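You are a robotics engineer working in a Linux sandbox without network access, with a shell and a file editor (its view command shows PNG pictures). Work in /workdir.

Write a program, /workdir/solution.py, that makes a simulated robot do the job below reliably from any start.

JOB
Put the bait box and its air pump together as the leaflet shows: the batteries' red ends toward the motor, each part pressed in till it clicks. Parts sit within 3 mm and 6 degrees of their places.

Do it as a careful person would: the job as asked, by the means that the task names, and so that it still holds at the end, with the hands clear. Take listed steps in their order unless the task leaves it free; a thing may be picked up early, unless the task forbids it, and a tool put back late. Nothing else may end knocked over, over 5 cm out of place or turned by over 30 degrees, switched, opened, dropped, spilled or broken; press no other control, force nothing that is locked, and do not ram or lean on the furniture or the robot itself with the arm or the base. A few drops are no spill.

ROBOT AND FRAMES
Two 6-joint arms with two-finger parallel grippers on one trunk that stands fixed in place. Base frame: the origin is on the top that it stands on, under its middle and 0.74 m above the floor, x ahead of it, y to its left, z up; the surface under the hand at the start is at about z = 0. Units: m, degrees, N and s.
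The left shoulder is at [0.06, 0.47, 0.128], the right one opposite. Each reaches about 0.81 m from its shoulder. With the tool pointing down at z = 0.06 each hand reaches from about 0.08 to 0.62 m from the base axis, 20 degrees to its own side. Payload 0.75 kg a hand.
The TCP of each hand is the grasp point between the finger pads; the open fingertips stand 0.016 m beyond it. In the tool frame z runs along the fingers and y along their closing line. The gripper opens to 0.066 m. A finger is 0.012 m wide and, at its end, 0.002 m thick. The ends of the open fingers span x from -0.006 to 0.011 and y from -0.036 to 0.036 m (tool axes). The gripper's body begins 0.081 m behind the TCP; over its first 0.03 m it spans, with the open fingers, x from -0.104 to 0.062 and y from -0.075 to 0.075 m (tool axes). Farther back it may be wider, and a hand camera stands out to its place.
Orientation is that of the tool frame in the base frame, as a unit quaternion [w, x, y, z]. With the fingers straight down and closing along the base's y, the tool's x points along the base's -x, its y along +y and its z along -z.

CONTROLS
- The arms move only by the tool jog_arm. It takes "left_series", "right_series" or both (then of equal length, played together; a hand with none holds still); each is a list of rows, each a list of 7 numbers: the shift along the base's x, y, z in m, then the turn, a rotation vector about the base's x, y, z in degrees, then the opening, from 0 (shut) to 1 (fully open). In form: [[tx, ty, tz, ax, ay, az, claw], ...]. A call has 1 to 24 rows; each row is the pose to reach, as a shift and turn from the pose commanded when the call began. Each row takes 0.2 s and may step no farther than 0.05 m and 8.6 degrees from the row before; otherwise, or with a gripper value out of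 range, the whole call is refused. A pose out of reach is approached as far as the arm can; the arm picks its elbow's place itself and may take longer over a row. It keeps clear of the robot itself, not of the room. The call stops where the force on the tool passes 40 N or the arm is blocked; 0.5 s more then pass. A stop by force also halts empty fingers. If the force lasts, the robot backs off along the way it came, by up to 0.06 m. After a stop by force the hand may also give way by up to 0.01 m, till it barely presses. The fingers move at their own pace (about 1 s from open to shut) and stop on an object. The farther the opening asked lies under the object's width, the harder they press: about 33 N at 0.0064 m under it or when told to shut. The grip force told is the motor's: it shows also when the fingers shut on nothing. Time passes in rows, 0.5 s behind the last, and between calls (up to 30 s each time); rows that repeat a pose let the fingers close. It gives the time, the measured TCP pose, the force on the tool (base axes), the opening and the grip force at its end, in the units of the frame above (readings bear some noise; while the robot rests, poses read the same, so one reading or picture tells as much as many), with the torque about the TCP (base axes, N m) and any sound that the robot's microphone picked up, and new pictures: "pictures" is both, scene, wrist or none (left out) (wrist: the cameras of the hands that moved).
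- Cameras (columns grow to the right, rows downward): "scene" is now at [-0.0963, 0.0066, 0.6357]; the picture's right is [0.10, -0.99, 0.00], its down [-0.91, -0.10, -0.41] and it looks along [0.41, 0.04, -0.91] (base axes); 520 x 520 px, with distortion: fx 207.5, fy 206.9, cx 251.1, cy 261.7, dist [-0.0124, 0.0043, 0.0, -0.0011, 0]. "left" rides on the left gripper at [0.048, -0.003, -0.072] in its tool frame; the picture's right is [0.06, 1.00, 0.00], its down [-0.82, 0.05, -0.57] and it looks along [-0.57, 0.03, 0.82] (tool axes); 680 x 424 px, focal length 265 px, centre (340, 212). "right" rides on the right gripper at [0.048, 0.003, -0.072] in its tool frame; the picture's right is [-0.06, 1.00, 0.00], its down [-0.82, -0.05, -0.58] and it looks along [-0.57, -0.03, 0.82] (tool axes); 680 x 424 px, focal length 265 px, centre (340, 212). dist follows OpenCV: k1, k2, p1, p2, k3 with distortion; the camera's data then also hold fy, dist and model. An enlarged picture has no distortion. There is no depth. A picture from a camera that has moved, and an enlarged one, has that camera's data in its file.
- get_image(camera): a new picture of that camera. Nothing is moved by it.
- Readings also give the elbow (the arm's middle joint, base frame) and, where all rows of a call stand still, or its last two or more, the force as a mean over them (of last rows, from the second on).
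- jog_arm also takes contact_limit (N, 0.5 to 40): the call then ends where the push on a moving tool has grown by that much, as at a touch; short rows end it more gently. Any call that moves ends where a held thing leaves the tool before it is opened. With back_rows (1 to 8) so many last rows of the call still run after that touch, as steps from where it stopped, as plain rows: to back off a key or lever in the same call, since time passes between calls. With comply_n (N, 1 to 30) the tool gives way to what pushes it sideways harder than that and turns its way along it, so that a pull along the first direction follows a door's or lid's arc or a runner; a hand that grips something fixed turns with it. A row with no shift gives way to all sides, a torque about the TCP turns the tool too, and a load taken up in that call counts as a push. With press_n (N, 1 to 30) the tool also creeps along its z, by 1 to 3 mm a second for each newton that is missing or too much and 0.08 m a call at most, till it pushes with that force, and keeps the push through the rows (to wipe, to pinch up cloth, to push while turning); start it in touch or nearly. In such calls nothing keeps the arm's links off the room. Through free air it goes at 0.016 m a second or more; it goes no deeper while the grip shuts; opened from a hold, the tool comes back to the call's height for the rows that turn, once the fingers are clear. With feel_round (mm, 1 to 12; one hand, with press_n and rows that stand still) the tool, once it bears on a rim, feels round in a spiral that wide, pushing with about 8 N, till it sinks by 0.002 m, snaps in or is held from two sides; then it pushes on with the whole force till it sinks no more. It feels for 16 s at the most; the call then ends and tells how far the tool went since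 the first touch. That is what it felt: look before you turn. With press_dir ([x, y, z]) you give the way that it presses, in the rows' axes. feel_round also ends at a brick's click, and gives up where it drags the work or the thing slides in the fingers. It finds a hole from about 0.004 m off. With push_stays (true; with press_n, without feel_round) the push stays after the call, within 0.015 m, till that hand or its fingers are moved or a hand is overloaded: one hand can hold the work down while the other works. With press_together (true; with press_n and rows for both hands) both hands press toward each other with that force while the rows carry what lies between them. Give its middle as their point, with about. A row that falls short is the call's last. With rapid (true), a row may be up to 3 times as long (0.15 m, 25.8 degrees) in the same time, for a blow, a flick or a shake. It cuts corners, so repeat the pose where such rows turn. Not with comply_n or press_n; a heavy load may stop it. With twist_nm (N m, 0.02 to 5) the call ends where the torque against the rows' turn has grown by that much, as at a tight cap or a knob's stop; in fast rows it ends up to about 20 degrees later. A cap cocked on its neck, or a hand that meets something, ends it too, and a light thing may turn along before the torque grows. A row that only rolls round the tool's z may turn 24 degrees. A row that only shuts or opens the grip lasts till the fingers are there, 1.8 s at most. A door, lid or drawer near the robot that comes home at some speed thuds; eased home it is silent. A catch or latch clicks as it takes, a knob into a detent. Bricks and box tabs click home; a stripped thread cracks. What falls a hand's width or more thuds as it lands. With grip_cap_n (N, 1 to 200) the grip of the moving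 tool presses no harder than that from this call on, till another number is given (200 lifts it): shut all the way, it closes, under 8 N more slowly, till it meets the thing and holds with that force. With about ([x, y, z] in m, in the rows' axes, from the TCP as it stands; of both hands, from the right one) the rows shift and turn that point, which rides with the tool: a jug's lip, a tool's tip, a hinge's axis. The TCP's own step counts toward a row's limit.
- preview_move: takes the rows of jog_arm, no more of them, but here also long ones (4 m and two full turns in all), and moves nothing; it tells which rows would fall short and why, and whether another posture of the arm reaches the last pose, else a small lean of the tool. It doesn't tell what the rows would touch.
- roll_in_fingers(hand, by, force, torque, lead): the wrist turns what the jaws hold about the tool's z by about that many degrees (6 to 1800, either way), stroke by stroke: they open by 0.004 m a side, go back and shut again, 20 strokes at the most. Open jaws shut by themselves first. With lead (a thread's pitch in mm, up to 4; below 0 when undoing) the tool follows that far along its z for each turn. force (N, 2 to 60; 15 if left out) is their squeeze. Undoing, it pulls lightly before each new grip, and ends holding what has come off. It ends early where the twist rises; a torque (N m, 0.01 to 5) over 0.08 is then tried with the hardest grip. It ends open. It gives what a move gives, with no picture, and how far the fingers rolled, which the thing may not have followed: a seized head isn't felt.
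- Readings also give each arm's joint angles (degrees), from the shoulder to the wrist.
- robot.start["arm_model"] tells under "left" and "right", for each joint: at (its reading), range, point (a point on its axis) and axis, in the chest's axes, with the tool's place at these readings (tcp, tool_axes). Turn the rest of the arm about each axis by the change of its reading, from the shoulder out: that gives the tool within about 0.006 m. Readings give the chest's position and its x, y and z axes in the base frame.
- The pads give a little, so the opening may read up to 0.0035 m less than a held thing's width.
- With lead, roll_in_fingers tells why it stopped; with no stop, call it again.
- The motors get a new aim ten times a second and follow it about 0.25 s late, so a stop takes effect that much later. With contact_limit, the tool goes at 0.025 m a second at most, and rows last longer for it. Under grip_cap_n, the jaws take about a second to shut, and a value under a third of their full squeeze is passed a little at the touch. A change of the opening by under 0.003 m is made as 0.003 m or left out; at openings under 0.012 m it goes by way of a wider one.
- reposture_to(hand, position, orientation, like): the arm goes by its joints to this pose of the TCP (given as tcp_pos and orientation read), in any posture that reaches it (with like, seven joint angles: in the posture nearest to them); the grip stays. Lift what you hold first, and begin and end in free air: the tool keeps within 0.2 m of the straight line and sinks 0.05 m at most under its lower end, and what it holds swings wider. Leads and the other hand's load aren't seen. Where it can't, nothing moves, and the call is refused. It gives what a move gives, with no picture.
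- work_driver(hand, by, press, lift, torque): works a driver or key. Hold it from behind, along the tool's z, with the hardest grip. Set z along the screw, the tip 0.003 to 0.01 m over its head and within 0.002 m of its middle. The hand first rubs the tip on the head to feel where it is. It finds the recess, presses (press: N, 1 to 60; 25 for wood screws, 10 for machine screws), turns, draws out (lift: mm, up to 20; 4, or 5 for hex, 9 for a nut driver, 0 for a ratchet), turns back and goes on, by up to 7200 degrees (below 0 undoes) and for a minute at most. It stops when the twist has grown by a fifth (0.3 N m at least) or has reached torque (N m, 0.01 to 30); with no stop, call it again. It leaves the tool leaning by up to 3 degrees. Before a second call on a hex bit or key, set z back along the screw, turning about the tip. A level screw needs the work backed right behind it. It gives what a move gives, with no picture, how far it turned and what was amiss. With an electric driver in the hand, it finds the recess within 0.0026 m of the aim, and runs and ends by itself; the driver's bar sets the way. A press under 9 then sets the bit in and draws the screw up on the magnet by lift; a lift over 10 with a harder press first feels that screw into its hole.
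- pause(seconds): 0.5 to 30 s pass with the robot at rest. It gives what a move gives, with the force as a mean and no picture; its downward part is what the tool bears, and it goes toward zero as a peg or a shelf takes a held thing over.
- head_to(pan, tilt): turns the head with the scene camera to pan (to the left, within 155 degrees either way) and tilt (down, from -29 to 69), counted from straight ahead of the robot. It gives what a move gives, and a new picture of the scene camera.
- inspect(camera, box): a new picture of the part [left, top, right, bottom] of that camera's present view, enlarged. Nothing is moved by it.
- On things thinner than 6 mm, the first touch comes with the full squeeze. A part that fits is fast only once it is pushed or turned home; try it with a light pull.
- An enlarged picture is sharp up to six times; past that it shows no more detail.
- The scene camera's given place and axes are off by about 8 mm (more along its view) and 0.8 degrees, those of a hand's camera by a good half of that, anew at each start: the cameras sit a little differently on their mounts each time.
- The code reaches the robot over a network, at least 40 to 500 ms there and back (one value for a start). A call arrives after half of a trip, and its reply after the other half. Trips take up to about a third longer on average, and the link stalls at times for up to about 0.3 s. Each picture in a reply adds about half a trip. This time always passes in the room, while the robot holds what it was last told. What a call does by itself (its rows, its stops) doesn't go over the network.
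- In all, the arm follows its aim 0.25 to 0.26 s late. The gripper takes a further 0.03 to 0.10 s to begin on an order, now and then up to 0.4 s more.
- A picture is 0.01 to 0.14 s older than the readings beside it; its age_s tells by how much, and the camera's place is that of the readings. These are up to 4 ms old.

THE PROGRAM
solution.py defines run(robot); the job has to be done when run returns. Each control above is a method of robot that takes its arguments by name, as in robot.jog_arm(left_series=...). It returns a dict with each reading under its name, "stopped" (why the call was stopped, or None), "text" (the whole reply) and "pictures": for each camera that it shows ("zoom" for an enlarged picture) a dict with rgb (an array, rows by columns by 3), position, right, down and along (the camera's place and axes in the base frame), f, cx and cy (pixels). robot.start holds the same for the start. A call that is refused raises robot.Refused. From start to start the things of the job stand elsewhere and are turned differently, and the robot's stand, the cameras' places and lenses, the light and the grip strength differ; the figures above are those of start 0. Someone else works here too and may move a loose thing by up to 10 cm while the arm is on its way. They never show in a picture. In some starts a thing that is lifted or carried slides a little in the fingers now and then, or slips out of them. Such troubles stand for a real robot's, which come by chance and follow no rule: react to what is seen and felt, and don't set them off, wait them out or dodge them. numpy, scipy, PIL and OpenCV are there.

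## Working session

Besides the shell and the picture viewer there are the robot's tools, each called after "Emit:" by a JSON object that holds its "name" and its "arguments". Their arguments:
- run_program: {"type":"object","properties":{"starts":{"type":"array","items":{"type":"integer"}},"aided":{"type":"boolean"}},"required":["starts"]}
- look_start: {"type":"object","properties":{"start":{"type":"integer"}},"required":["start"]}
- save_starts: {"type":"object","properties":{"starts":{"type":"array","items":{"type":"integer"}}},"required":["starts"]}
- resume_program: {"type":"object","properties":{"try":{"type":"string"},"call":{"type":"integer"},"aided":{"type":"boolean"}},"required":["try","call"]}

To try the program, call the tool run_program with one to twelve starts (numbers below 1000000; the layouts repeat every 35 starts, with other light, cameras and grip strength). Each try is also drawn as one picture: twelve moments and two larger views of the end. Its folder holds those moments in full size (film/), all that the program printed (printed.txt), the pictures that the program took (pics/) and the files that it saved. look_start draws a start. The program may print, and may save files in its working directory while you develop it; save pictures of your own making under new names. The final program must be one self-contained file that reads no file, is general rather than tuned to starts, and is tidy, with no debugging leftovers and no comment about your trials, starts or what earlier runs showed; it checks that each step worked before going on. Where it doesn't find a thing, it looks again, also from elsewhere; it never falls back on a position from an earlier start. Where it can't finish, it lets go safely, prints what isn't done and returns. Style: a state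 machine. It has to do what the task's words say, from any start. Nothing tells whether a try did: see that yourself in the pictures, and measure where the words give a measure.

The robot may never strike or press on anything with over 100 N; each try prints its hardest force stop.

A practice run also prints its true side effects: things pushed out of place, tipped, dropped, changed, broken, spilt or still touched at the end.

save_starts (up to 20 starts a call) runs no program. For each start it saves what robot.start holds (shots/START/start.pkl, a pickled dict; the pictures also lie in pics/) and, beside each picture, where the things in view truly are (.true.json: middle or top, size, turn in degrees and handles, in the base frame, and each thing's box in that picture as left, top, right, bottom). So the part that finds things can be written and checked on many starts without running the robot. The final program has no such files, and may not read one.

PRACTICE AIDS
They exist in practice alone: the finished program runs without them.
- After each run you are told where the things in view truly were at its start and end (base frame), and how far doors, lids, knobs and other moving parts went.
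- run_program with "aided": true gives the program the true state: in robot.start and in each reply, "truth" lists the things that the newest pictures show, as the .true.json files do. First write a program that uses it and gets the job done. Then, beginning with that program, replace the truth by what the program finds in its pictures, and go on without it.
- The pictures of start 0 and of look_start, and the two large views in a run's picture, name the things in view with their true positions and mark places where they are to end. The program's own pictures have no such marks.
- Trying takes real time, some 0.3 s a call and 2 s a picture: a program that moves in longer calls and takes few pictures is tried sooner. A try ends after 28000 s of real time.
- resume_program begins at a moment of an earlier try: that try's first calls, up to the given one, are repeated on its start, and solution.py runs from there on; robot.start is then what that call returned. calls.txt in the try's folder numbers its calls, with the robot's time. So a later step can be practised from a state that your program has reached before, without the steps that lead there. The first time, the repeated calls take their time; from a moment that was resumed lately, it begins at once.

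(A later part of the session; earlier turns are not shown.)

```bash
cd /workdir && cat src/a_geom.py src/b_shape.py src/c_parts.py
```

```text
"""Assemble the aerated bait box: lid, pump, batteries, cover, air pipe, hatch plug."""
import itertools
from dataclasses import dataclass, field

import cv2
import numpy as np
from scipy.spatial.transform import Rotation

MM = 0.001
DEG = np.pi / 180
X, Y, Z = np.eye(3)


# ---------------------------------------------------------------- rigid motions

def turn(vector):
    """Rotation matrix of a rotation vector in radians."""
    return cv2.Rodrigues(np.asarray(vector, float))[0]


def turn_vector(matrix):
    return Rotation.from_matrix(matrix).as_rotvec()


def pose(position=(0, 0, 0), axes=None):
    result = np.eye(4)
    result[:3, 3] = position
    if axes is not None:
        result[:3, :3] = axes
    return result


def inverse(frame):
    return pose(-frame[:3, :3].T @ frame[:3, 3], frame[:3, :3].T)


def carry(frame, points):
    return np.asarray(points, float) @ frame[:3, :3].T + frame[:3, 3]


def shifted(frame, shift):
    return pose(frame[:3, 3] + shift, frame[:3, :3])


def nudged(frame, step):
    """The frame shifted by step[:3] and turned about its own origin by step[3:]."""
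    return pose(frame[:3, 3] + step[:3], turn(step[3:]) @ frame[:3, :3])


def difference(frame, origin):
    """The step that nudges origin onto frame."""
    return np.r_[frame[:3, 3] - origin[:3, 3], turn_vector(frame[:3, :3] @ origin[:3, :3].T)]


def line(first, last, shift, angle):
    """Frames from after the first up to the last, no farther apart than a shift and an angle."""
    step = difference(last, first)
    count = int(max(norm(step[:3]) / shift, norm(step[3:]) / angle)) + 1
    return [nudged(first, step * (k + 1) / count) for k in range(count)]


def heading(frame):
    return np.arctan2(frame[1, 0], frame[0, 0])


def norm(vector):
    return np.linalg.norm(vector, axis=-1)


def unit(vector):
    return vector / np.maximum(norm(vector), 1e-12)[..., None]


def wrapped(angle):
    return (angle + np.pi) % (2 * np.pi) - np.pi


def spread(shift, rotation):
    """Covariance of a pose from its standard deviations along and about the axes."""
    return np.diag(np.r_[np.broadcast_to(shift, 3), np.broadcast_to(rotation, 3)] ** 2.0)

# ---------------------------------------------------------------- solids and their outlines

GREEN, YELLOW, RED, BLUE, PALE, DARK, WOOD, OTHER, ROBOT = range(9)
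NOTHING = -1
VIVID = (GREEN, YELLOW, RED, BLUE)
ALONG_X, ALONG_Y = turn(90 * DEG * Y), turn(-90 * DEG * X)


class Solid:
    """An upright prism on a rounded rectangle, which covers boxes and cylinders; given in mm."""

    def __init__(self, colour, centre, size, corner=0.0, bevel=0.0, axes=None, holes=(), traced=True):
        self.colour, self.holes, self.traced = colour, holes, traced
        self.frame = pose(np.array(centre, float) * MM, axes)
        self.half = np.array(size, float) * MM / 2
        self.bevel = bevel * MM
        self.corner = max(corner, bevel) * MM
        self.radius = norm(self.half)
        self.planes = self.bounding_planes()

    def bounding_planes(self):
        angles = np.arange(0, 360, 15 if self.corner > 5 * MM else 45 if self.corner > MM else 90) * DEG
        ring = np.c_[np.cos(angles), np.sin(angles), 0 * angles]
        normals = np.vstack([ring, Z, -Z] + ([unit(ring + Z), unit(ring - Z)] if self.bevel > MM else []))
        core = self.half - [self.corner, self.corner, self.bevel]
        reach = np.abs(normals) @ core + norm(normals[:, :2]) * (self.corner - self.bevel) + self.bevel
        normals = normals @ self.frame[:3, :3].T
        return normals, reach + normals @ self.frame[:3, 3]

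    def span(self, eye, rays):
        """The distances at which rays from the eye enter and leave the solid's hull."""
        normals, reach = self.planes
        rate = rays @ normals.T
        rate[np.abs(rate) < 1e-9] = 1e-9
        meet = (reach - normals @ eye) / rate
        return np.where(rate < 0, meet, -np.inf).max(1), np.where(rate > 0, meet, np.inf).min(1)

    def hit(self, eye, rays):
        """The distance along each ray to the solid's surface."""
        offset = self.frame[:3, 3] - eye
        near = offset @ offset - (rays @ offset) ** 2 < self.radius ** 2
        result = np.full(len(rays), np.inf)
        if near.any():
            enter, leave = self.span(eye, rays[near])
            for hole in self.holes:
                first, last = hole.span(eye, rays[near])
                enter = np.where((first <= enter) & (enter < last), last, enter)
            result[near] = np.where((enter < leave) & (enter > 0), enter, np.inf)
        return result

    def distance(self, points):
        """Signed distance of points from the solid's hull."""
        local = np.abs(carry(inverse(self.frame), points))
        plan = local[:, :2] - self.half[:2] + self.corner
        side = norm(np.maximum(plan, 0)) + np.minimum(plan.max(1), 0) - self.corner
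        both = np.c_[side, local[:, 2] - self.half[2]]
        return norm(np.maximum(both, 0)) + np.minimum(both.max(1), 0)

    def shell(self, step):
        """Points spread over the faces of the solid's bounding box."""
        ticks = [np.linspace(-half, half, int(np.ceil(2 * half / step)) + 1) for half in self.half]
        grid = np.array(list(itertools.product(*ticks)))
        return carry(self.frame, grid[(np.abs(grid) > self.half - 1e-6).any(1)])

    def profile(self, step):
        """Evenly spaced points round the rounded rectangle, with their outward normals."""
        core = self.half[:2] - self.corner
        points, normals = [], []
        for k, signs in enumerate([(1, 1), (-1, 1), (-1, -1), (1, -1)]):
            centre, before = core * signs, core * (signs[1], -signs[0])
            count = int(round(norm(centre - before) / step))
            share = (np.arange(count)[:, None] + 0.5) / max(count, 1)
            facing = np.array([np.cos(k * np.pi / 2), np.sin(k * np.pi / 2)])
            points.append(before + share * (centre - before) + self.corner * facing)
            normals.append(np.tile(facing, (count, 1)))
            count = int(round(self.corner * np.pi / 2 / step))
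            angles = (k + (np.arange(count) + 0.5) / max(count, 1)) * np.pi / 2
            normals.append(np.c_[np.cos(angles), np.sin(angles)])
            points.append(centre + self.corner * normals[-1])
        points, normals = np.vstack(points), np.vstack(normals)
        return np.c_[points, 0 * points[:, 0]], np.c_[normals, 0 * points[:, 0]]

    def outline(self, eye, step, hollow=False):
        """Points of the silhouette seen from the eye, with the normals that point off the material."""
        eye = carry(inverse(self.frame), eye)
        rim, side = self.profile(step)
        side = -side if hollow else side
        points, normals = [], []
        for cap in (Z, -Z):
            spine = rim - self.bevel * side + cap * (self.half[2] - self.bevel)
            sight = eye - spine
            to_side, to_cap = (sight * side).sum(1), sight @ cap
            edge = to_side * to_cap < 0
            normals.append(unit(np.abs(to_cap[edge, None]) * side[edge] + np.abs(to_side[edge, None]) * cap))
            points.append(spine[edge] + self.bevel * normals[-1])
        count = 0 if hollow else int(round(2 * (self.half[2] - self.bevel) / step))
        heights = ((np.arange(count) + 0.5) / max(count, 1) * 2 - 1) * (self.half[2] - self.bevel)
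        for signs, way in itertools.product(itertools.product((1, -1), repeat=2), (1, -1)):
            centre = (self.half[:2] - self.corner) * signs
            sight = eye[:2] - centre
            if count and norm(sight) > self.corner:
                angle = np.arctan2(sight[1], sight[0]) + way * np.arccos(self.corner / norm(sight))
                normal = np.array([np.cos(angle), np.sin(angle), 0])
                if (normal[:2] * signs >= 0).all():
                    points.append(np.r_[centre, 0] + self.corner * normal + heights[:, None] * Z)
                    normals.append(np.tile(normal, (count, 1)))
        return carry(self.frame, np.vstack(points)), np.vstack(normals) @ self.frame[:3, :3].T


def block(colour, xs, ys, zs, **rest):
    spans = np.array([xs, ys, zs], float)
    return Solid(colour, spans.mean(1), np.abs(spans[:, 1] - spans[:, 0]), **rest)


def post(colour, x, y, zs, diameter, **rest):
    return Solid(colour, (x, y, np.mean(zs)), (diameter, diameter, zs[1] - zs[0]), diameter / 2, **rest)


def roller(colour, xs, diameter, **rest):
    return Solid(colour, (np.mean(xs), 0, 0), (diameter, diameter, xs[1] - xs[0]), diameter / 2, axes=ALONG_X, **rest)


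@dataclass(eq=False)
class Body:
    """A shape, which is a list of solids, at a pose."""
    name: str
    solids: list
    frame: np.ndarray = field(default_factory=pose)

    def at(self, frame):
        return Body(self.name, self.solids, frame)

    def outline(self, eye, step):
        eye = carry(inverse(self.frame), eye)
        pieces = [(*piece.outline(eye, step, piece is not solid), solid.colour)
                  for solid in self.solids if solid.traced for piece in (solid, *solid.holes) if piece.traced]
        points, normals = (np.vstack([piece[k] for piece in pieces]) for k in (0, 1))
        colours = np.concatenate([np.full(len(piece[0]), piece[2]) for piece in pieces])
        return carry(self.frame, points), normals @ self.frame[:3, :3].T, colours

    def distance(self, points):
        local = carry(inverse(self.frame), points)
        return np.min([solid.distance(local) for solid in self.solids], axis=0)

    def shell(self, step=0.014):
        return carry(self.frame, np.vstack([solid.shell(step) for solid in self.solids]))


def cast(bodies, eye, rays):
    """Distance and colour of what each ray from the eye meets first."""
    depth, colour = np.full(len(rays), np.inf), np.full(len(rays), NOTHING)
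    for body in bodies:
        origin, local = carry(inverse(body.frame), eye), rays @ body.frame[:3, :3]
        for solid in body.solids:
            hit = solid.hit(origin, local)
            colour[hit < depth] = solid.colour
            depth = np.minimum(depth, hit)
    return depth, colour


# ---------------------------------------------------------------- the parts, in mm

def cradle(x, wings):
    """A black end wall of a battery bay with its low side walls."""
    return [block(DARK, (x - 1.2, x + 1.2), (-16, 16), (10, 30)),
            *(block(DARK, np.add(wings, x), (side * 13.6, side * 16), (10, 24)) for side in (1, -1))]


SHAPES = {
    'box': [block(PALE, (-100, 100), (-70, 70), (0, 84), corner=14, bevel=4)],
    'lid': [block(GREEN, (-101, 101), (-71, 71), (7, 14), corner=13,
                  holes=(post(GREEN, -52, -26, (6.99, 14.01), 45), post(GREEN, 61, -28, (6.99, 14.01), 23))),
            block(GREEN, (4, 16), (-40, 2), (11, 38), bevel=3)],
    'pump': [block(YELLOW, (-82, 82), (-20, 20), (0, 10), bevel=2),
             block(YELLOW, (40, 82), (-20, 20), (10, 44), bevel=4),
             post(OTHER, 61, 0, (44, 55), 6, traced=False),
             *cradle(-77.2, (0, 9.4)), *cradle(-22, (-9.4, 9.4)), *cradle(33.2, (-9.4, 0))],
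    'battery': [roller(OTHER, (-25, -23), 26), roller(BLUE, (-23, 11.5), 26), roller(RED, (11.5, 22.5), 26),
                roller(OTHER, (22.5, 24), 26)],
    'cover': [block(DARK, (-60, 60), (-20, 20), (0, 33.5), bevel=0.8)],
    'plug': [post(RED, 0, 0, (0, 8), 42, bevel=0.6), post(RED, 0, 0, (8, 11), 54, bevel=0.6),
             post(RED, 0, 0, (11, 29), 21.5, bevel=0.6)],
    'pipe': [block(PALE, (-6, 6), (-6, 72.5), (128, 140), bevel=2.3), post(PALE, 0, 0, (50, 128), 6),
             post(PALE, 0, 66, (115, 128), 13.5), post(DARK, 0, 0, (0, 25), 16, traced=False)],
    'stand': [block(WOOD, (-120, 20), (-45, 45), (0, 14)), block(WOOD, (-20, 20), (-20, 20), (0, 50))],
    'leaflet': [Solid(PALE, (0, 70, 133), (420, 4, 302), axes=turn(-28 * DEG * X))],
}

HAND = [block(ROBOT, (-22, 26), (-75, 75), (-112, -76)), block(ROBOT, (-104, -22), (-22, 22), (-135, -81)),
        block(ROBOT, (26, 62), (-10, 10), (-92, -62)), block(ROBOT, (-32, 32), (-32, 32), (-215, -112))]
FIXTURES = [Body('pole', [post(ROBOT, -8, 0, (0, 400), 84)]),
            *(Body('mount', [post(ROBOT, 60, y, (0, 25), 200), post(ROBOT, 60, y, (25, 170), 200)]) for y in (470, -470))]


class Finger:
    """The outline that one fingertip shows to its own hand's camera."""
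    traced, holes, colour = True, (), DARK
    CORNERS = np.array([[-17.8, 4.5, -30], [-1.4, 0, 16], [8.4, 0, 16], [8.4, 1.9, 16], [14.7, 14.5, -14]]) * MM
    HULLS = (np.array([[-1.4, 0, 16], [8.4, 0, 16], [-1.4, 2, 16], [8.4, 2, 16], [-26, 6, -52], [-26, 26, -52],
                       [21, 5, -40], [21, 25, -40]]) * MM,
             np.array([[x, y, z] for x, z in ((20, -37), (27, -47), (30, -54), (27, -61), (10, -60))
                       for y in (5, 26.5)]) * MM)

    def __init__(self, side, opening):
        self.corners, *self.hulls = [(points + opening / 2 * Y) * (1, side, 1) for points in (self.CORNERS, *self.HULLS)]

    def outline(self, eye, step, hollow=False):
        points, normals = [], []
        for first, last in (self.corners[:2], self.corners[1:3], self.corners[3:]):
            share = np.linspace(0.08, 0.92, int(norm(last - first) / step))[:, None]
            points.append(first + share * (last - first))
            normal = unit(np.cross(last - first, points[-1] - eye))
            normals.append(normal * np.sign(normal @ (first - self.corners.mean(0)))[:, None])
        return np.vstack(points), np.vstack(normals)

    def hit(self, eye, rays):
        return np.full(len(rays), np.inf)

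    def shell(self):
        tip, root = self.hulls[0][:4], self.hulls[0][[4, 6, 5, 7]]
        return np.vstack([tip + share * (root - tip) for share in np.linspace(0, 1.2, 10)])
```

```bash
cd /workdir && cat src/d_vision.py src/e_kin.py
```

```text
# ---------------------------------------------------------------- pictures

def soft(value):
    return 0.5 + 0.5 * np.tanh(value)


def tint(logs, colour):
    """How far log RGB values lean to a colour; about zero on the colour's border, one well inside it."""
    red, blue = logs[..., 0] - logs[..., 1], logs[..., 2] - logs[..., 1]
    light = logs.max(-1)
    if colour == GREEN:
        return np.minimum((-red - 0.06) / 0.12, (0.04 - blue) / 0.08)
    if colour == YELLOW:
        return np.minimum((-blue - 1.3 * red - 0.27) / 0.2, (red + 0.12) / 0.08)
    if colour == RED:
        return (red + 0.8 * blue - 0.2) / 0.18
    if colour == BLUE:
        return np.minimum((blue - red - 0.25) / 0.25, (blue - 0.06) / 0.12)
    if colour == WOOD:
        return np.min([(red - blue - 0.28) / 0.12, (red - 0.02) / 0.08, -tint(logs, RED), -tint(logs, YELLOW)], 0)
    if colour == PALE:
        return np.min([(0.35 - np.abs(red - blue)) / 0.14, (red + 0.12) / 0.05, (light - 4.3) / 0.3], 0)
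    return (5.3 - light) / 0.4 - np.maximum(logs.max(-1) - logs.min(-1) - 0.2, 0) / 0.16


def camera_frame(picture):
    """The camera's pose as read, with x to the right, y down and z along the view."""
    axes = np.c_[picture['right'], picture['down'], picture['along']]
    return pose(picture['position'], Rotation.from_matrix(axes).as_matrix())


class View:
    """A picture, and the link that stands for its pinhole camera."""

    def __init__(self, picture, camera):
        self.rgb, self.focal = picture['rgb'], picture['f']
        self.centre = np.array([picture['cx'], picture['cy']]) - 0.5
        self.camera, self.frame = camera, camera.frame
        self.logs = np.log(cv2.GaussianBlur(self.rgb.astype(np.float32), (0, 0), 0.6) + 10)
        self.size = np.array(self.rgb.shape[1::-1])
        self.robot = []
        self.masked = np.zeros(self.rgb.shape[:2], np.uint8)

    @property
    def eye(self):
        return self.frame[:3, 3]

    def project(self, points):
        local = carry(inverse(self.frame), points)
        depth = np.maximum(local[..., 2], 0.005)
        return local[..., :2] / depth[..., None] * self.focal + self.centre, depth

    def rays(self, pixels):
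        flat = (np.asarray(pixels, float) - self.centre) / self.focal
        return unit(np.concatenate([flat, np.ones_like(flat[..., :1])], -1)) @ self.frame[:3, :3].T

    def at_height(self, pixels, height):
        rays = self.rays(pixels)
        return self.eye + rays * ((height - self.eye[2]) / np.minimum(rays[..., 2:], -1e-3))

    def mask(self, points):
        """Leave out the part of the picture that the hull of these points covers."""
        hull = cv2.convexHull(np.clip(self.project(points)[0], -9000, 9000).astype(np.int32))
        cv2.fillConvexPoly(self.masked, hull, 1)
        cv2.polylines(self.masked, [hull], True, 1, 7)

    def shows(self, pixels, margin=4):
        inside = ((pixels >= margin) & (pixels < self.size - margin)).all(-1)
        spots = np.clip(pixels, 0, self.size - 1).astype(int)
        return inside & (self.masked[spots[..., 1], spots[..., 0]] == 0)


@dataclass
class Edges:
    """The visible outline points of some bodies in one view."""
    view: View
    points: np.ndarray
    normals: np.ndarray
    inside: np.ndarray
    outside: np.ndarray
    length: float

    def projected(self):
        """Pixels, outward directions in the picture, and pixels per metre."""
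        pixels, depth = self.view.project(self.points)
        local = self.normals @ self.view.frame[:3, :3]
        return pixels, unit(local[:, :2]), self.view.focal / depth

    def slopes(self, pivot):
        """How each point moves along its outward direction, in pixels, when the bodies are nudged about the pivot."""
        pixels, outward, scale = self.projected()
        slant = (outward * (pixels - self.view.centre)).sum(1) / self.view.focal
        gradient = (np.c_[outward, -slant] * scale[:, None]) @ self.view.frame[:3, :3].T
        return np.c_[gradient, np.cross(self.points - pivot, gradient)]

    def response(self, reach):
        """For each point and each offset within reach: how well an edge there fits the colours expected."""
        pixels, outward, _ = self.projected()
        offsets = np.arange(-reach - 3, reach + 4)
        spots = (pixels[:, None] + offsets[:, None] * outward[:, None]).astype(np.float32)
        along = (outward[:, None, ::-1] * (1, -1)).astype(np.float32)
        logs = np.mean([cv2.remap(self.view.logs, spots + k * along, None, cv2.INTER_LINEAR,
                                  borderMode=cv2.BORDER_REPLICATE) for k in (-1, 0, 1)], 0)
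        values = np.exp(logs / 2)
        strength = norm(values[:, 4:-2] - values[:, 2:-4])
        inner, outer = (logs[:, :-6] + logs[:, 1:-5]) / 2, (logs[:, 6:] + logs[:, 5:-1]) / 2
        match = np.zeros_like(strength)
        for colour in np.unique(self.inside):
            rows = self.inside == colour
            own, beyond = tint(inner[rows], colour), tint(outer[rows], colour)
            match[rows] = soft(3 * own + 1) * soft(3 * (own - beyond) - 2) * soft(2 + (colour == DARK) * 2 - 2 * beyond)
        for colour in set(self.outside) & set(VIVID):
            rows = self.outside == colour
            match[rows] *= 0.15 + 0.85 * soft(2 * tint(outer[rows], colour) + 1.5)
        return strength, match * np.tanh(strength / 0.8) * self.view.shows(spots[:, 3:-3])

    def candidates(self, reach):
        """Offsets and scores of the three best edges near each point."""
        strength, score = self.response(reach)
        before, middle, after = strength[:, :-2], strength[:, 1:-1], strength[:, 2:]
        peaks = np.where((middle >= before) & (middle > after), score[:, 1:-1], 0)
        best = np.argsort(-peaks, axis=1)[:, :3]
        before, middle, after, peaks = (np.take_along_axis(a, best, 1) for a in (before, middle, after, peaks))
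        fine = 0.5 * (before - after) / np.minimum(before - 2 * middle + after, -1e-6)
        return best - reach + 1 + np.clip(fine, -0.5, 0.5), peaks


def visible_edges(view, bodies, others):
    """The outline of the bodies where it stands against another colour and nothing hides it."""
    depth = min(max(norm(body.frame[:3, 3] - view.eye), 0.1) for body in bodies)
    step = np.clip(5 * depth / view.focal, 1.2 * MM, 4 * MM)
    points, normals, inside = (np.concatenate(a) for a in zip(*[body.outline(view.eye, step) for body in bodies]))
    pixels, depth = view.project(points)
    keep = view.shows(pixels) & (depth > 0.02)
    points, normals, inside, depth = points[keep], normals[keep], inside[keep], depth[keep]
    beside = points + normals * (0.3 * MM + 1.5 * depth / view.focal)[:, None] - view.eye
    met, outside = cast([*bodies, *others, *view.robot], view.eye, unit(beside))
    keep = (met > norm(beside) - 2.5 * MM) & (outside != inside) & ~((outside == ROBOT) & (inside == DARK))
    met, _ = cast([*others, *view.robot], view.eye, unit(points - view.eye))
    keep &= (met > norm(points - view.eye) - 2.5 * MM) & ((inside != OTHER) | np.isin(outside, VIVID))
    plain = inside == OTHER
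    normals[plain], inside[plain], outside[plain] = -normals[plain], outside[plain], OTHER
    return Edges(view, points[keep], normals[keep], inside[keep], outside[keep], step)


# ---------------------------------------------------------------- fitting shapes to pictures

@dataclass
class Fit:
    """A fitted pose, with the share and the length of the visible outline that lie on edges there."""
    frame: np.ndarray
    evidence: np.ndarray
    share: float
    length: float


def coarse_step(outlines, pivot, covariance, random):
    """Search the prior's range at random for the nudge that lays the outlines on matching edges."""
    spread = np.linalg.cholesky(covariance)
    tables = []
    for edges in outlines:
        slopes = edges.slopes(pivot)
        reach = int(np.clip(2.5 * np.percentile(norm(slopes @ spread), 80), 6, 90))
        tables.append((slopes, reach, edges.response(reach)[1].astype(np.float32)))
    best = np.zeros((1, 6))
    for width in (1.0, 0.5, 0.25, 0.12, 0.06):
        trials = np.vstack([best, best[random.integers(len(best), size=700)] + width * random.normal(size=(700, 6))])
        total = -0.004 * (trials ** 2).sum(1) * sum(len(slopes) for slopes, _, _ in tables)
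        for slopes, reach, score in tables:
            blur = max(1.0, width * reach / 8)
            widened = cv2.GaussianBlur(cv2.dilate(score, np.ones((1, 2 * int(blur / 2) + 1), np.uint8)),
                                       (2 * int(3 * blur) + 1, 1), blur)
            offsets = np.rint(trials @ (slopes @ spread).T).astype(int)
            found = widened[np.arange(len(slopes)), np.clip(offsets + reach, 0, 2 * reach)]
            total += (found * (np.abs(offsets) <= reach)).sum(1)
        best = trials[np.argsort(-total)[:12]]
    return spread @ best[0]


def fit(bodies, frame, prior, views, others=(), search=True):
    """Move bodies that ride on a frame until their outlines lie on the pictures' edges.

    The prior is the information on the frame as given; the evidence returned is that of the pictures alone.
    """
    start, result = frame, Fit(frame, np.zeros((6, 6)), 0.0, 0.0)
    mounts = [inverse(frame) @ body.frame for body in bodies]

    def outlines():
        moved = [body.at(frame @ mount) for body, mount in zip(bodies, mounts)]
        return [edges for edges in (visible_edges(view, moved, others) for view in views) if len(edges.points) > 3]

    random = np.random.default_rng(0)
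    for narrowing in (1.0, 0.15) if search else ():
        if seen := outlines():
            frame = nudged(frame, coarse_step(seen, frame[:3, 3], np.linalg.inv(prior) * narrowing, random))
    for reach, widths in ((10, (5, 4, 3, 2)), (6, (3, 2, 1.5, 1)), (4, (1.5, 1, 1, 1))):
        if not (seen := outlines()):
            return result
        slopes = np.vstack([edges.slopes(frame[:3, 3]) for edges in seen])
        offsets, scores = (np.vstack(a) for a in zip(*[edges.candidates(reach) for edges in seen]))
        noise = np.concatenate([np.hypot(0.5, 0.2 * MM * edges.projected()[2]) for edges in seen])
        lengths = np.concatenate([np.full(len(edges.points), edges.length) for edges in seen])
        step, behind = np.zeros(6), difference(frame, start)
        for width in widths:
            misses = offsets - (slopes @ step)[:, None]
            likely = scores * np.exp(-0.5 * (misses / (1.3 * width * noise[:, None])) ** 2)
            likely /= likely.sum(1, keepdims=True) + 0.15
            weight = likely.sum(1) * lengths / 0.012 / noise ** 2
            evidence = slopes.T @ (slopes * weight[:, None])
            pull = slopes.T @ ((likely * misses).sum(1) * lengths / 0.012 / noise ** 2)
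            step += np.linalg.solve(evidence + prior, pull - prior @ (behind + step))
        frame = nudged(frame, step)
        close = ((np.abs(offsets - (slopes @ step)[:, None]) < 2.2 * noise[:, None]) & (scores > 0.15)).any(1)
        result = Fit(frame, evidence, lengths[close].sum() / lengths.sum(), lengths[close].sum())
    return result



# ---------------------------------------------------------------- what is believed about poses

class Belief:
    """One Kalman filter over all links: the arms' errors, the cameras' mounts and the poses of the things."""

    def __init__(self):
        self.links, self.covariance = [], np.zeros((0, 0))

    def enrol(self, link):
        self.links.append(link)
        self.covariance = np.pad(self.covariance, (0, 6))
        return slice(len(self.covariance) - 6, len(self.covariance))

    def correct(self, slopes, prior, step, evidence):
        """Take in a fit that began with this prior and moved by this step."""
        gain = self.covariance @ slopes.T @ prior
        self.covariance -= gain @ (np.linalg.inv(prior) - np.linalg.inv(prior + evidence)) @ gain.T
        self.covariance = (self.covariance + self.covariance.T) / 2
        for link in self.links:
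            error = gain[link.rows] @ step
            link.place = link.place @ pose(error[:3], turn(error[3:]))


class Link:
    """A frame that hangs at an uncertain place on its parent and may move on from there in a known way."""

    def __init__(self, belief, parent, place, covariance):
        self.belief, self.motion = belief, pose()
        self.rows = belief.enrol(self)
        self.hang(parent, place, covariance)

    def hang(self, parent, place, covariance):
        """Forget the old place; the covariance is given in the parent's axes."""
        self.parent, self.place = parent, place
        self.fade(0.0)
        self.loosen(covariance)

    def fade(self, memory):
        self.belief.covariance[self.rows] *= memory
        self.belief.covariance[:, self.rows] *= memory

    def loosen(self, covariance):
        axes = np.kron(np.eye(2), self.place[:3, :3])
        self.belief.covariance[self.rows, self.rows] += axes.T @ covariance @ axes

    @property
    def origin(self):
        return self.parent.frame @ self.place if self.parent else self.place

    @property
    def frame(self):
        return self.origin @ self.motion

    def slopes(self, pivot):
        """How a point that rides on the link shifts, and the link turns, with each error of the belief."""
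        result = self.parent.slopes(pivot) if self.parent else np.zeros((6, len(self.belief.covariance)))
        origin = self.origin
        axes = origin[:3, :3]
        result[:, self.rows] = np.block([[axes, np.cross(axes.T, pivot - origin[:3, 3]).T], [0 * axes, axes]])
        return result


class Thing(Link):
    """A part or an obstacle. Its parent is a hand, the part that it sits in, or None on the table."""

    def __init__(self, belief, name):
        super().__init__(belief, None, pose(), spread(0, 0))
        self.name, self.found, self.seated = name, False, False

    @property
    def body(self):
        return Body(self.name, SHAPES[self.name], self.frame)


# ---------------------------------------------------------------- arm kinematics

DOWN = np.diag([-1.0, 1.0, -1.0])


def pointing(yaw, pitch=0.0):
    """Tool axes: fingers down, then leaned by pitch about the closing line, then turned by yaw."""
    return turn(yaw * Z) @ turn(-pitch * Y) @ DOWN


def chain(places, angles):
    """The frames of an arm's six links, the last of which is the tool's."""
    steps = [place @ pose(axes=turn(axis * angle)) for place, axis, angle in zip(places, Kinematics.AXES, angles)]
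    return list(itertools.accumulate(steps, np.matmul))


class Kinematics:
    """The ideal arm: swing, shoulder, elbow, forearm roll, wrist pitch and spin, sized by the robot's own model."""
    AXES = (Z, Y, Y, Z, Y, Z)

    def __init__(self, model, chest):
        joints = [0, 1, 3, 4, 5, 6]
        shoulder, elbow, wrist = np.array(model['point'])[[1, 3, 5]]
        self.shoulder = shoulder + chest
        self.upper, self.fore, self.hand = norm(np.diff([shoulder, elbow, wrist, model['tcp']], axis=0))
        outward = np.cross(model['axis'][1], Z)
        crank = np.arctan2((elbow - shoulder) @ outward, (elbow - shoulder)[2]) - model['at'][1] * DEG
        self.limits = np.radians(model['range'])[joints] + crank * np.c_[[0, 1, -1, 0, 0, 0]]
        self.places = [pose(self.shoulder), pose(), pose(self.upper * Z), pose(self.fore * Z), pose(), pose(self.hand * Z)]

    def tool(self, angles):
        return chain(self.places, angles)[-1]

    def levers(self, angles):
        """How fast the tool rises as each joint turns."""
        links = chain(self.places, angles)
        return np.array([np.cross(link[:3, :3] @ axis, links[-1][:3, 3] - link[:3, 3])[2] for link, axis in zip(links, self.AXES)])

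    def solve(self, tools):
        """Joint angles for tool poses, elbow up and wrist unflipped, and the reach that the arm has to spare."""
        fingers, closing = tools[..., :3, 2], tools[..., :3, 1]
        wrist = tools[..., :3, 3] - self.hand * fingers - self.shoulder
        swing, flat, span = np.arctan2(wrist[..., 1], wrist[..., 0]), norm(wrist[..., :2]), norm(wrist)
        lift = np.arccos(np.clip((self.upper ** 2 + span ** 2 - self.fore ** 2) / (2 * self.upper * span), -1, 1))
        bend = np.arccos(np.clip((span ** 2 - self.upper ** 2 - self.fore ** 2) / (2 * self.upper * self.fore), -1, 1))
        upper = np.arctan2(flat, wrist[..., 2]) - lift
        across = np.stack([-np.sin(swing), np.cos(swing), 0 * swing], -1)
        along = np.stack([np.sin(upper + bend) * np.cos(swing), np.sin(upper + bend) * np.sin(swing),
                          np.cos(upper + bend)], -1)
        hinge = unit(np.cross(along, fingers))
        roll = np.arctan2((np.cross(across, hinge) * along).sum(-1), (across * hinge).sum(-1))
        spin = np.arctan2((np.cross(hinge, closing) * fingers).sum(-1), (hinge * closing).sum(-1))
        pitch = np.arccos(np.clip((along * fingers).sum(-1), -1, 1))
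        return np.stack([swing, upper, bend, roll, pitch, spin], -1), self.upper + self.fore - span

    def forearm(self, tools):
        """Where the elbow and the wrist are at these tool poses."""
        swing, upper = np.moveaxis(self.solve(tools)[0][..., :2], -1, 0)
        way = np.stack([np.sin(upper) * np.cos(swing), np.sin(upper) * np.sin(swing), np.cos(upper)], -1)
        return self.shoulder + self.upper * way, tools[..., :3, 3] - self.hand * tools[..., :3, 2]
```

```bash
cd /workdir && cat src/f_arm.py src/g_plan.py src/i_cell.py
```

```text
# ---------------------------------------------------------------- the robot

OPEN = 0.066
UNEXPLAINED = spread(0.7 * MM, 0.2 * DEG)
AS_LENGTH = np.array([1, 1, 1, 0.2, 0.2, 0.2])
PLAY = np.array([0.09, 0.62, 0.28, 0.15, 0.16, 0.14]) * DEG
STIFFNESS = np.array([350, 350, 350, 55, 55, 55])
SINK_STEP = 2 * MM
GENTLE = 7


class Trouble(Exception):
    """A step did not go as planned."""


def quaternion_pose(position, wxyz):
    return pose(position, Rotation.from_quat(np.roll(wxyz, -1)).as_matrix())


class Arm:
    """One arm with its gripper and camera. Goals are true poses; the belief turns them into readings."""

    def __init__(self, rig, side):
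        self.rig, self.side, start = rig, side, rig.robot.start
        self.kinematics = Kinematics(start['arm_model'][side], np.array(start['chest position']))
        doubts = [spread(2.5 * MM, (0.4 + 0.6 * Z) * DEG)]
        doubts += [spread(0.3 * MM, (0.1 + offset * axis) * DEG)
                   for offset, axis in zip((0.6, 0.6, 3.5, 3.5, 3.5), Kinematics.AXES[1:])]
        self.joints = []
        for place, doubt in zip(self.kinematics.places, doubts):
            self.joints.append(Link(rig.belief, self.joints[-1] if self.joints else None, place, doubt))
        self.tool = Link(rig.belief, self.joints[-1], pose(), UNEXPLAINED)
        self.reading = quaternion_pose(self.read('tcp_pos'), self.read('orientation'))
        mount = inverse(self.reading) @ camera_frame(start['pictures'][side])
        self.camera = Link(rig.belief, self.tool, mount, spread(3.5 * MM, 0.5 * DEG))
        self.opening, self.load, self.angles = OPEN, None, None
        self.slack, self.strain = 0 * PLAY, 0 * PLAY
        self.track()

    def read(self, name):
        return self.rig.readings[f'{self.side}_{name}']

    def track(self):
        """Follow the readings. What the joint errors don't explain is forgotten as the hand moves on."""
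        reading = quaternion_pose(self.read('tcp_pos'), self.read('orientation'))
        memory = np.exp(-norm(difference(reading, self.reading) * AS_LENGTH) / 0.15)
        self.reading, self.angles = reading, self.kinematics.solve(reading)[0]
        for joint, axis, angle in zip(self.joints, Kinematics.AXES, self.angles):
            joint.motion = pose(axes=turn(axis * angle))
        self.tool.place = nudged(pose(), memory * difference(self.tool.place, pose()))
        self.tool.fade(memory)
        self.tool.loosen((1 - memory ** 2) * UNEXPLAINED)

    def links_at(self, angles):
        """The true frames of the links at these joint readings."""
        return chain([joint.place for joint in self.joints], angles)

    def fingers(self, opening=None):
        opening = self.read('grip_width') if opening is None else opening
        return [Finger(side, opening) for side in (1, -1)]

    def bodies(self):
        """A rough model of the arm, for what it hides in a picture."""
        width = self.read('grip_width') / MM / 2
        fingers = [block(ROBOT, xs, (side * width, side * (width + thick)), zs) for side in (1, -1)
                   for xs, thick, zs in (((-8, 12), 7, (-4, 16)), ((-18, 18), 16, (-30, -4)), ((-28, 30), 27, (-76, -30)))]
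        beam = [block(ROBOT, (-45, 45), (-45, 45), (-40, 335))]
        return [Body('hand', HAND + fingers, self.tool.frame), *(Body('arm', beam, self.joints[k].frame) for k in (1, 2))]

    def posture_for(self, goal):
        """The joint readings at which the tool truly is at the goal."""
        reading = goal
        for _ in range(4):
            reading = reading @ inverse(self.links_at(self.kinematics.solve(reading)[0])[-1] @ self.tool.place) @ goal
        return self.kinematics.solve(reading)[0]

    def rows(self, frames, origin):
        return [[*map(float, difference(frame, origin) / (1, 1, 1, DEG, DEG, DEG)), self.opening / OPEN] for frame in frames]

    def drive(self, postures, push=None):
        """Pass through joint postures, taking up each joint's play wherever it turns round.

        With a push, the soft joints are wound up so that the tool bears straight down with that force.
        """
        frames, last = [self.kinematics.tool(self.angles + self.slack + self.strain)], self.angles
        for posture in postures:
            self.slack, last = np.clip(self.slack + 5 * (posture - last), -PLAY, PLAY), posture
            command = posture + self.slack - (push or 0) * self.kinematics.levers(posture) / STIFFNESS
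            frames += line(frames[-1], self.kinematics.tool(command), 0.045, 8 * DEG)
        for first in range(1, len(frames), 24):
            reply = self.rig.call('jog_arm', **{f'{self.side}_series': self.rows(frames[first:first + 24], frames[first - 1])})
            if reply['stopped'] or 'out of reach' in reply['text']:
                self.slack, self.strain = 0 * PLAY, 0 * PLAY
                raise Trouble(f'the {self.side} arm {reply["stopped"] or "fell short"}')
        self.strain = 0 * PLAY if push is None else command - self.angles - self.slack

    def reaches(self, postures):
        """Whether the robot would let the arm pass through these postures."""
        picks = np.unique(np.linspace(0, len(postures) - 1, 24).astype(int))
        rows = self.rows([self.kinematics.tool(postures[k]) for k in picks], self.reading)
        return 'short' not in self.rig.robot.preview_move(**{f'{self.side}_series': rows})['text']

    def move(self, goal, pace=0.02):
        """Go along a straight line."""
        frames = line(self.reading, self.kinematics.tool(self.posture_for(goal)), pace, 5 * DEG)
        self.drive(self.kinematics.solve(np.array(frames))[0])

    def settle(self, goal, sideways=0.6 * MM, upright=2 * MM, angle=0.5 * DEG):
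        """Work against the joints' friction till the hand is at the goal."""
        for _ in range(7):
            error = difference(goal, self.tool.frame)
            if norm(error[:2]) < sideways and abs(error[2]) < upright and norm(error[3:]) < angle:
                return
            self.move(goal, pace=0.012)
            if goal[2, 3] < self.tool.frame[2, 3] - 3 * MM and self.read('force')[2] > 15:
                raise Trouble(f'the {self.side} hand met something')

    def sink(self, goal, limit, engaged=1.0):
        """Go down the vertical through the goal, pushing harder where held up, and unload again.

        It ends at a click, at the limit of force, or well below the goal. Until the tool is within the
        engaged height of the goal it only pushes gently.
        """
        push, clicks = 0.0, self.rig.clicks
        for _ in range(50):
            height = self.tool.frame[2, 3] - goal[2, 3]
            most = limit if height < engaged else GENTLE
            if self.rig.clicks > clicks or height < -6 * MM or push > most + 2 or self.read('force')[2] > 35:
                break
            self.drive([self.posture_for(shifted(goal, (height - SINK_STEP) * Z))], min(push, most))
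            missing = self.tool.frame[2, 3] - goal[2, 3] - height + SINK_STEP
            push = max(push + min(1.3 * missing / (self.kinematics.levers(self.angles) ** 2 / STIFFNESS).sum(), 3.5), 0)
        self.drive([self.angles] * 2)
        return self.rig.clicks > clicks

    def grip(self, opening):
        self.opening = float(np.clip(opening, 0, OPEN))
        self.drive([self.angles])


class Rig:
    """The robot, its latest readings and the belief."""

    def __init__(self, robot):
        self.robot, self.readings, self.belief = robot, dict(robot.start), Belief()
        self.arms = [Arm(self, side) for side in ('left', 'right')]
        self.scene = Link(self.belief, None, pose(), spread(0, 0))
        self.clicks = 0

    def call(self, control, **arguments):
        reply = getattr(self.robot, control)(**arguments)
        self.readings.update(reply)
        self.clicks += any(sound in str(reply.get('heard')) for sound in ('snap', 'click'))
        for arm in self.arms:
            arm.track()
        return reply

    def turn_head(self, pan, tilt):
        picture = self.call('head_to', pan=pan, tilt=tilt)['pictures']['scene']
        self.scene.hang(None, camera_frame(picture), spread(10 * MM, 0.8 * DEG))
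        self.overview = View(picture, self.scene)

    def hand_view(self, arm):
        view = View(self.call('get_image', camera=arm.side)['pictures'][arm.side], arm.camera)
        view.robot = [body for other in self.arms if other is not arm for body in other.bodies()]
        for finger in arm.fingers():
            for hull in finger.hulls:
                view.mask(carry(arm.tool.frame, hull))
        return view

    def scene_view(self, points, margin=8):
        """An enlarged scene picture that covers these points."""
        self.overview.frame = self.scene.frame
        pixels, size = self.overview.project(points)[0], self.overview.size
        half = np.clip(np.ptp(pixels, axis=0).max() / 2 + margin, size.min() / 12, size.min() / 2)
        centre = np.clip((pixels.min(0) + pixels.max(0)) / 2, half, size - half)
        box = [int(value) for value in np.r_[centre - half, centre + half]]
        view = View(self.call('inspect', camera='scene', box=box)['pictures']['zoom'], self.scene)
        view.robot = [body for arm in self.arms for body in arm.bodies()]
        return view

    def measure(self, link, body, view, others, share=0.6):
        """Fit a body that rides on a link to a view, and learn from the fit if it is a good one.

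        Returns whether the body is there, or None if the view shows too little of it to tell.
        """
        view.frame, pivot = view.camera.frame, body.frame[:3, 3]
        slopes = link.slopes(pivot) - view.camera.slopes(pivot)
        covariance = slopes @ self.belief.covariance @ slopes.T + spread(0.2 * MM, 0.12 * DEG)
        covariance[:3, :3] += np.outer(pivot - view.eye, pivot - view.eye) * 0.005 ** 2
        edges = visible_edges(view, [body], others)
        if len(edges.points) < 8:
            return None
        doubt = np.mean(norm(edges.slopes(pivot) @ np.linalg.cholesky(covariance)) / edges.projected()[2])
        needed = 0.02 + 6 * doubt
        if len(edges.points) * edges.length * share < needed:
            return None
        prior = np.linalg.inv(covariance)
        result = self.last = fit([body], body.frame, prior, [view], others)
        step = difference(result.frame, body.frame)
        if result.share < share or result.length < needed or step @ prior @ step > 30:
            return False
        self.belief.correct(slopes, prior, step, result.evidence)
        view.frame = view.camera.frame
        return True


# ---------------------------------------------------------------- holds and seats, in mm

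PAD = np.array([3, 0, 8]) * MM
STAND_OFF = pose(-0.07 * Z)
LEANS = (0, 15, -15, 30, -30, 42, -42)
HAND_POINTS = Body('hand', HAND).shell(0.02)


def hand_balls(opening):
    """Centres and radii of balls that cover the hand, in the tool's frame."""
    fingers = np.vstack([Finger(side, opening).shell() for side in (1, -1)])
    return np.vstack([np.c_[fingers, np.zeros(len(fingers))], np.c_[HAND_POINTS, np.full(len(HAND_POINTS), 0.006)]])


@dataclass(eq=False)
class Hold:
    """The tool's pose in a part's frame, and the width of what lies between the fingers."""
    frame: np.ndarray
    width: float

    @property
    def opening(self):
        return min(self.width + 0.02, OPEN)


def holds(pad, closing, width, leans=LEANS, towards=-Z):
    """Holds with the pads at a point, leaned about the closing line, with the hand either way round."""
    result = []
    for lean, side in itertools.product(leans, (1, -1)):
        fingers = turn(lean * DEG * closing) @ towards
        axes = np.c_[np.cross(side * closing, fingers), side * closing, fingers]
        result.append(Hold(pose(np.array(pad) * MM - axes @ PAD, axes), width * MM))
    return result


def seats(x, y, z, yaws=(0,)):
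    return np.array([pose(np.array([x, y, z]) * MM, turn(yaw * DEG * Z)) for yaw in yaws])


HOLDS = {
    'box': holds((0, 66, 70), Y, 8) + holds((0, -66, 70), Y, 8),
    'lid': holds((10, -14, 26), X, 12),
    'pump': holds((54, 0, 28), Y, 40) + holds((61, 11, 41), X, 42, (-33, -39, -45, -51, -57))
            + holds((48, 8, 22), Z, 44, (0, 20, -20), towards=-Y),
    'battery': holds((0, 0, 0), Y, 26) + holds((0, 0, 0), X, 50),
    'cover': holds((0, 0, 20), Y, 40),
    'pipe': holds((0, 58, 132), X, 12),
    'plug': [hold for yaw in range(0, 180, 30) for hold in holds((0, 0, 22), turn(yaw * DEG * Z) @ X, 21.5, LEANS[:5])],
}
SEATS = {
    'lid': ('box', [seats(0, 0, 78, (0, 180))]),
    'pump': ('lid', [seats(0, 38, 14)]),
    'battery': ('pump', [seats(5.6, 0, 23), seats(-49.6, 0, 23)]),
    'cover': ('pump', [seats(-22, 0, 10, (0, 180))]),
    'pipe': ('lid', [seats(61, -28, -57)]),
    'plug': ('lid', [seats(-52, -26, 6, range(0, 360, 30))]),
}
RESTS = {'pump': [pose(), pose(0.02 * Z, turn(90 * DEG * X))], 'battery': [pose(0.013 * Z)], 'pipe': []}
LIFT_OUT = {'pipe': 0.075}
LIFT_IN = {'pipe': 0.085}
LIFT = 0.045
RELAY = 2.0


# ---------------------------------------------------------------- planning

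def clearance(points, radii, bodies, table=True):
    """The least gap that balls around the points of each row leave to the table and to the bodies."""
    flat = points.reshape(-1, 3)
    gaps = flat[:, 2].copy() if table else np.full(len(flat), 0.1)
    for body in bodies:
        size = max(solid.radius + norm(solid.frame[:3, 3]) for solid in body.solids)
        near = norm(flat - body.frame[:3, 3]) < size + 0.08
        if near.any():
            gaps[near] = np.minimum(gaps[near], body.distance(flat[near]))
    return (gaps.reshape(points.shape[:-1]) - radii).min(-1)


def arm_clearance(arm, tools, balls, bodies):
    """The gap that the forearm, and balls that ride on the tool, leave at each tool pose."""
    elbows, wrists = arm.kinematics.forearm(tools)
    forearm = np.stack([elbows + share * (wrists - elbows) for share in np.linspace(0.4, 1, 5)], -2)
    points = balls[..., :3] @ np.swapaxes(tools[..., :3, :3], -1, -2) + tools[..., None, :3, 3]
    return np.minimum(clearance(points, balls[..., 3], bodies), clearance(forearm, 0.045, bodies))


def strain(arm, tools):
    """How awkward these tool poses are for an arm; infinite where it can't take them."""
    angles, spare = arm.kinematics.solve(tools)
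    low, high = arm.kinematics.limits.T
    room = np.minimum(angles - low, high - angles) / DEG - (5, 5, 0, 14, 9, 14)
    lean = np.arccos(np.clip(-tools[..., 2, 2], -1, 1)) / DEG
    cost = (lean / 35) ** 2 + (np.maximum(0.07 - spare, 0) / 0.035) ** 2 + (angles[..., 3] / (70 * DEG)) ** 2
    cost += (np.maximum(1 - room / 12, 0) ** 2).sum(-1) + (np.maximum(40 - angles[..., 4] / DEG, 0) / 15) ** 2
    able = (spare > 0.012) & (room > 0).all(-1) & (angles[..., 4] > 15 * DEG) & (np.abs(angles[..., 3]) < 100 * DEG)
    return np.where(able & (lean < 62) & (np.abs(tools[..., 2, 1]) < 0.35), cost, np.inf)


def effort(arms, name, frames, lift=LIFT, bodies=()):
    """The cost of taking or setting down a part, indexed by arm, by the part's pose and by hold.

    It covers the hand in touch, standing off and lifted, and how near it comes to any bodies given.
    """
    tools = np.array(frames)[:, None] @ np.array([hold.frame for hold in HOLDS[name]])
    stations = np.array([tools, tools @ STAND_OFF, pose(lift * Z) @ tools])
    costs = np.array([strain(arm, stations).max(0) for arm in arms])
    for arm, table in zip(arms, costs) if bodies else ():
        able = np.nonzero(np.isfinite(table))
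        if len(able[0]):
            balls = np.array([hand_balls(hold.opening) for hold in HOLDS[name]])[able[1]]
            gaps = arm_clearance(arm, stations[:, able[0], able[1]], balls, bodies).min(0)
            table[able] += np.where(gaps > 0.001, (np.maximum(0.012 - gaps, 0) / 0.008) ** 2, np.inf)
    return costs


@dataclass
class Transfer:
    """One arm carries a part to a goal in one hold."""
    cost: float = np.inf
    arm: Arm = None
    hold: Hold = None
    goal: np.ndarray = None


def cheapest(arms, name, costs, goals):
    a, g, h = np.unravel_index(costs.argmin(), costs.shape)
    return Transfer(costs[a, g, h], arms[a], HOLDS[name][h], goals[g]) if np.isfinite(costs.min()) else Transfer()


def free_places(name, bodies, xs, ys, yaws):
    """Resting poses of a part on a grid that leave a gap to all bodies, and a cost for narrow gaps."""
    frames = np.array([pose((x, y, 0), turn(yaw * DEG * Z)) @ rest
                       for x, y, yaw, rest in itertools.product(xs, ys, yaws, RESTS.get(name, [pose()]))]).reshape(-1, 4, 4)
    shell = Body(name, SHAPES[name]).shell(0.03)
    gaps = clearance(shell @ np.swapaxes(frames[:, :3, :3], 1, 2) + frames[:, None, :3, 3], 0, bodies, table=False)
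    return frames[gaps > 0.015], (np.maximum(0.06 - gaps[gaps > 0.015], 0) / 0.025) ** 2


def next_transfer(arms, name, source, goals, bodies):
    """The transfer that brings a part to one of its goals or, if that is easier, to a place on the way."""
    take = effort(arms, name, [source], LIFT_OUT.get(name, LIFT), bodies)
    put = effort(arms, name, goals, LIFT_IN.get(name, LIFT), bodies)
    best = cheapest(arms, name, take + put, goals)
    if best.cost < take.min() + put.min() + RELAY + 1:
        return best
    places, tolls = free_places(name, bodies, np.arange(0.12, 0.46, 0.05), np.arange(-0.33, 0.34, 0.055), range(0, 360, 30))
    if not len(places):
        return best
    there, finish = effort(arms, name, places), put.min(1, keepdims=True)
    remaining = (there + finish).min((0, 2)) + tolls + RELAY
    finish = np.minimum(finish, (there + remaining[:, None]).min(1, keepdims=True) + 2 * RELAY)
    costs = (there + take).min((0, 2)) + (there + finish).min((0, 2)) + tolls + RELAY
    for tried, k in enumerate(np.argsort(costs)[:80]):
        if costs[k] >= best.cost or (tried > 20 and best.arm):
            break
        stop = effort(arms, name, places[k:k + 1], LIFT, bodies)
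        relay = cheapest(arms, name, take + stop + (stop + finish).min() + tolls[k] + RELAY, places[k:k + 1])
        best = min(best, relay, key=lambda transfer: transfer.cost)
    return best


def outlook(arms, lids, sources):
    """For each pose that the lid might end in, the cost of bringing the parts there from their sources."""
    total = np.zeros(len(lids))
    for name, source in sources:
        parent, choices = SEATS[name]
        on_lid = {'box': inverse(choices[0][0]), 'lid': pose(), 'pump': SEATS['pump'][1][0][0]}[parent]
        take = effort(arms, name, [source], LIFT_OUT.get(name, LIFT))
        put = np.min([effort(arms, name, lids @ on_lid @ seat, LIFT_IN.get(name, LIFT))
                      for seat in choices[0][:1 if name == 'lid' else 2]], 0)
        by_relay = put.min((0, 2)) + RELAY + 2 if RESTS.get(name, True) else np.inf
        total += np.minimum(np.minimum((take + put).min((0, 2)), by_relay), 50)
        if name not in ('lid', 'pipe'):
            grip = carry(source, HOLDS[name][0].frame[:3, 3])
            local = np.einsum('kji,kj->ki', lids[:, :3, :3], grip - lids[:, :3, 3])
            total += (np.maximum(0.11 - SHAPES['box'][0].distance(local * (1, 1, 0)), 0) / 0.035) ** 2
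    return total


def best_site(arms, box, sources, bodies):
    """Where the box should stand for the work: a transfer, which has no arm if it can stay, and the lid's seat."""
    places, tolls = free_places('box', bodies, np.arange(0.15, 0.33, 0.025), np.arange(-0.15, 0.11, 0.025), range(0, 180, 15))
    places, tolls = np.concatenate([[box], places]), np.r_[0, tolls + 3 + 4 * norm(places[:, :3, 3] - box[:3, 3])]
    lid_seats = SEATS['lid'][1][0]
    costs = np.array([tolls + outlook(arms, places @ seat, sources) for seat in lid_seats])
    take = effort(arms, 'box', [box], LIFT, bodies)
    for side, k in zip(*np.unravel_index(np.argsort(costs, axis=None), costs.shape)):
        if k == 0:
            return Transfer(0, goal=box), lid_seats[side]
        goals = places[k] @ seats(0, 0, 0, (0, 180))
        transfer = cheapest(arms, 'box', take + effort(arms, 'box', goals, LIFT, bodies), goals)
        if transfer.cost < 5:
            return transfer, inverse(transfer.goal) @ places[k] @ lid_seats[side]


def spaced(arm, corners):
    """Postures along straight lines in joint space, about one row of a jog apart."""
    postures = []
    for first, last in zip(corners, corners[1:]):
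        tools = [arm.links_at(first + share * (last - first))[-1] for share in np.linspace(0, 1, 9)]
        steps = np.array([difference(after, before) for before, after in zip(tools, tools[1:])])
        count = int(8 * max(norm(steps[:, :3]).max() / 0.03, norm(steps[:, 3:]).max() / (6.5 * DEG)) + 0.98)
        postures += [first + (last - first) * (k + 1) / count for k in range(count)]
    return postures or [corners[-1]]


def route(arm, goal, bodies):
    """Postures that bring the tool to the goal, lifting from the shoulder as far as it takes to keep clear."""
    balls = hand_balls(arm.read('grip_width'))
    if arm.load:
        balls = np.vstack([balls, np.pad(arm.load.body.at(arm.load.place).shell(), ((0, 0), (0, 1)))])
    ends = arm.angles, arm.kinematics.solve(arm.reading_for(goal))[0]
    end_gaps = arm_clearance(arm, np.array([arm.tool.frame, goal]), balls, bodies)
    low, high = arm.kinematics.limits.T
    best, best_slack = None, -np.inf
    for lifts in sorted(itertools.product((0, 8, 18, 32), repeat=2), key=sum):
        above = [np.clip(end + lift * DEG * np.array([0, -1, 0, 0, 1, 0]), low + 0.03, high - 0.03) for end, lift in zip(ends, lifts)]
        postures = spaced(arm, [ends[0], *above, ends[1]])
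        rows = np.arange(len(postures))
        need = np.minimum(0.03, np.minimum(end_gaps[0] + 0.005 * rows, end_gaps[1] + 0.005 * rows[::-1]))
        slack = (arm_clearance(arm, np.array([arm.links_at(angles)[-1] for angles in postures]), balls, bodies) - need).min()
        if slack > best_slack:
            best, best_slack = postures, slack
        if slack > -0.002:
            break
    return best


# ---------------------------------------------------------------- skills

ON_TABLE = spread((3 * MM, 3 * MM, 0.2 * MM), (0.15 * DEG, 0.15 * DEG, 3 * DEG))
JOSTLED = spread((1.5 * MM, 1.5 * MM, 0), (0, 0, 1 * DEG))
IN_HAND = spread(2 * MM, 2.5 * DEG)
SURVEY = (((0.26, 0.30, 0.27), -50), ((0.28, 0.17, 0.25), -100), ((0.36, 0.25, 0.26), -10))


class Cell:
    """The things on the table, and what the robot can do with them."""

    def __init__(self, robot):
        self.rig = Rig(robot)
        names = 'box lid pump cover plug battery battery pipe stand leaflet'.split()
        self.things = [Thing(self.rig.belief, name) for name in names]

    def named(self, name):
        return [thing for thing in self.things if thing.name == name]

    def bodies(self, *left_out):
        return [thing.body for thing in self.things if thing.found and thing not in left_out] + FIXTURES

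    def study(self, view):
        """Fit the known parts to a view; tells for each if it is there, or None if the view can't tell."""
        verdicts = {thing: None for thing in self.things if thing.found and thing.name not in ('stand', 'leaflet')}
        for _ in range(2):
            for thing in verdicts:
                if verdicts[thing] is None:
                    verdicts[thing] = self.rig.measure(thing, thing.body, view, self.bodies(thing))
        return verdicts

    def look(self, arm):
        return self.study(self.rig.hand_view(arm))

    def look_from_above(self, *things):
        return self.study(self.rig.scene_view(np.vstack([thing.body.shell() for thing in things])))

    def travel(self, arm, goal):
        postures = route(arm, goal, self.bodies(arm.load))
        reply = arm.jog([chain(arm.kinematics.places, angles)[-1] for angles in postures])
        if reply['stopped']:
            raise Trouble(f'the {arm.side} arm was stopped: {reply["stopped"]}')

    def station(self, arm, position, yaw):
        """A pose given for the left arm, or its mirror image for the right one."""
        side = np.sign(arm.kinematics.shoulder[1])
        return pose(np.array(position) * (1, side, 1), pointing(side * yaw * DEG))

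    def park(self, arm):
        self.travel(arm, self.station(arm, (0.30, 0.47, 0.28), 0))

    def calibrate(self, arm):
        """Learn where the hand's camera sits from the fingertips, and the joints' errors from the things."""
        for position, yaw in SURVEY:
            self.travel(arm, self.station(arm, position, yaw))
            view = self.rig.hand_view(arm)
            mask, view.masked = view.masked, 0 * view.masked
            self.rig.measure(arm.tool, Body('fingers', arm.fingers(), arm.tool.frame), view, [], share=0.8)
            view.masked = mask
            self.study(view)
```

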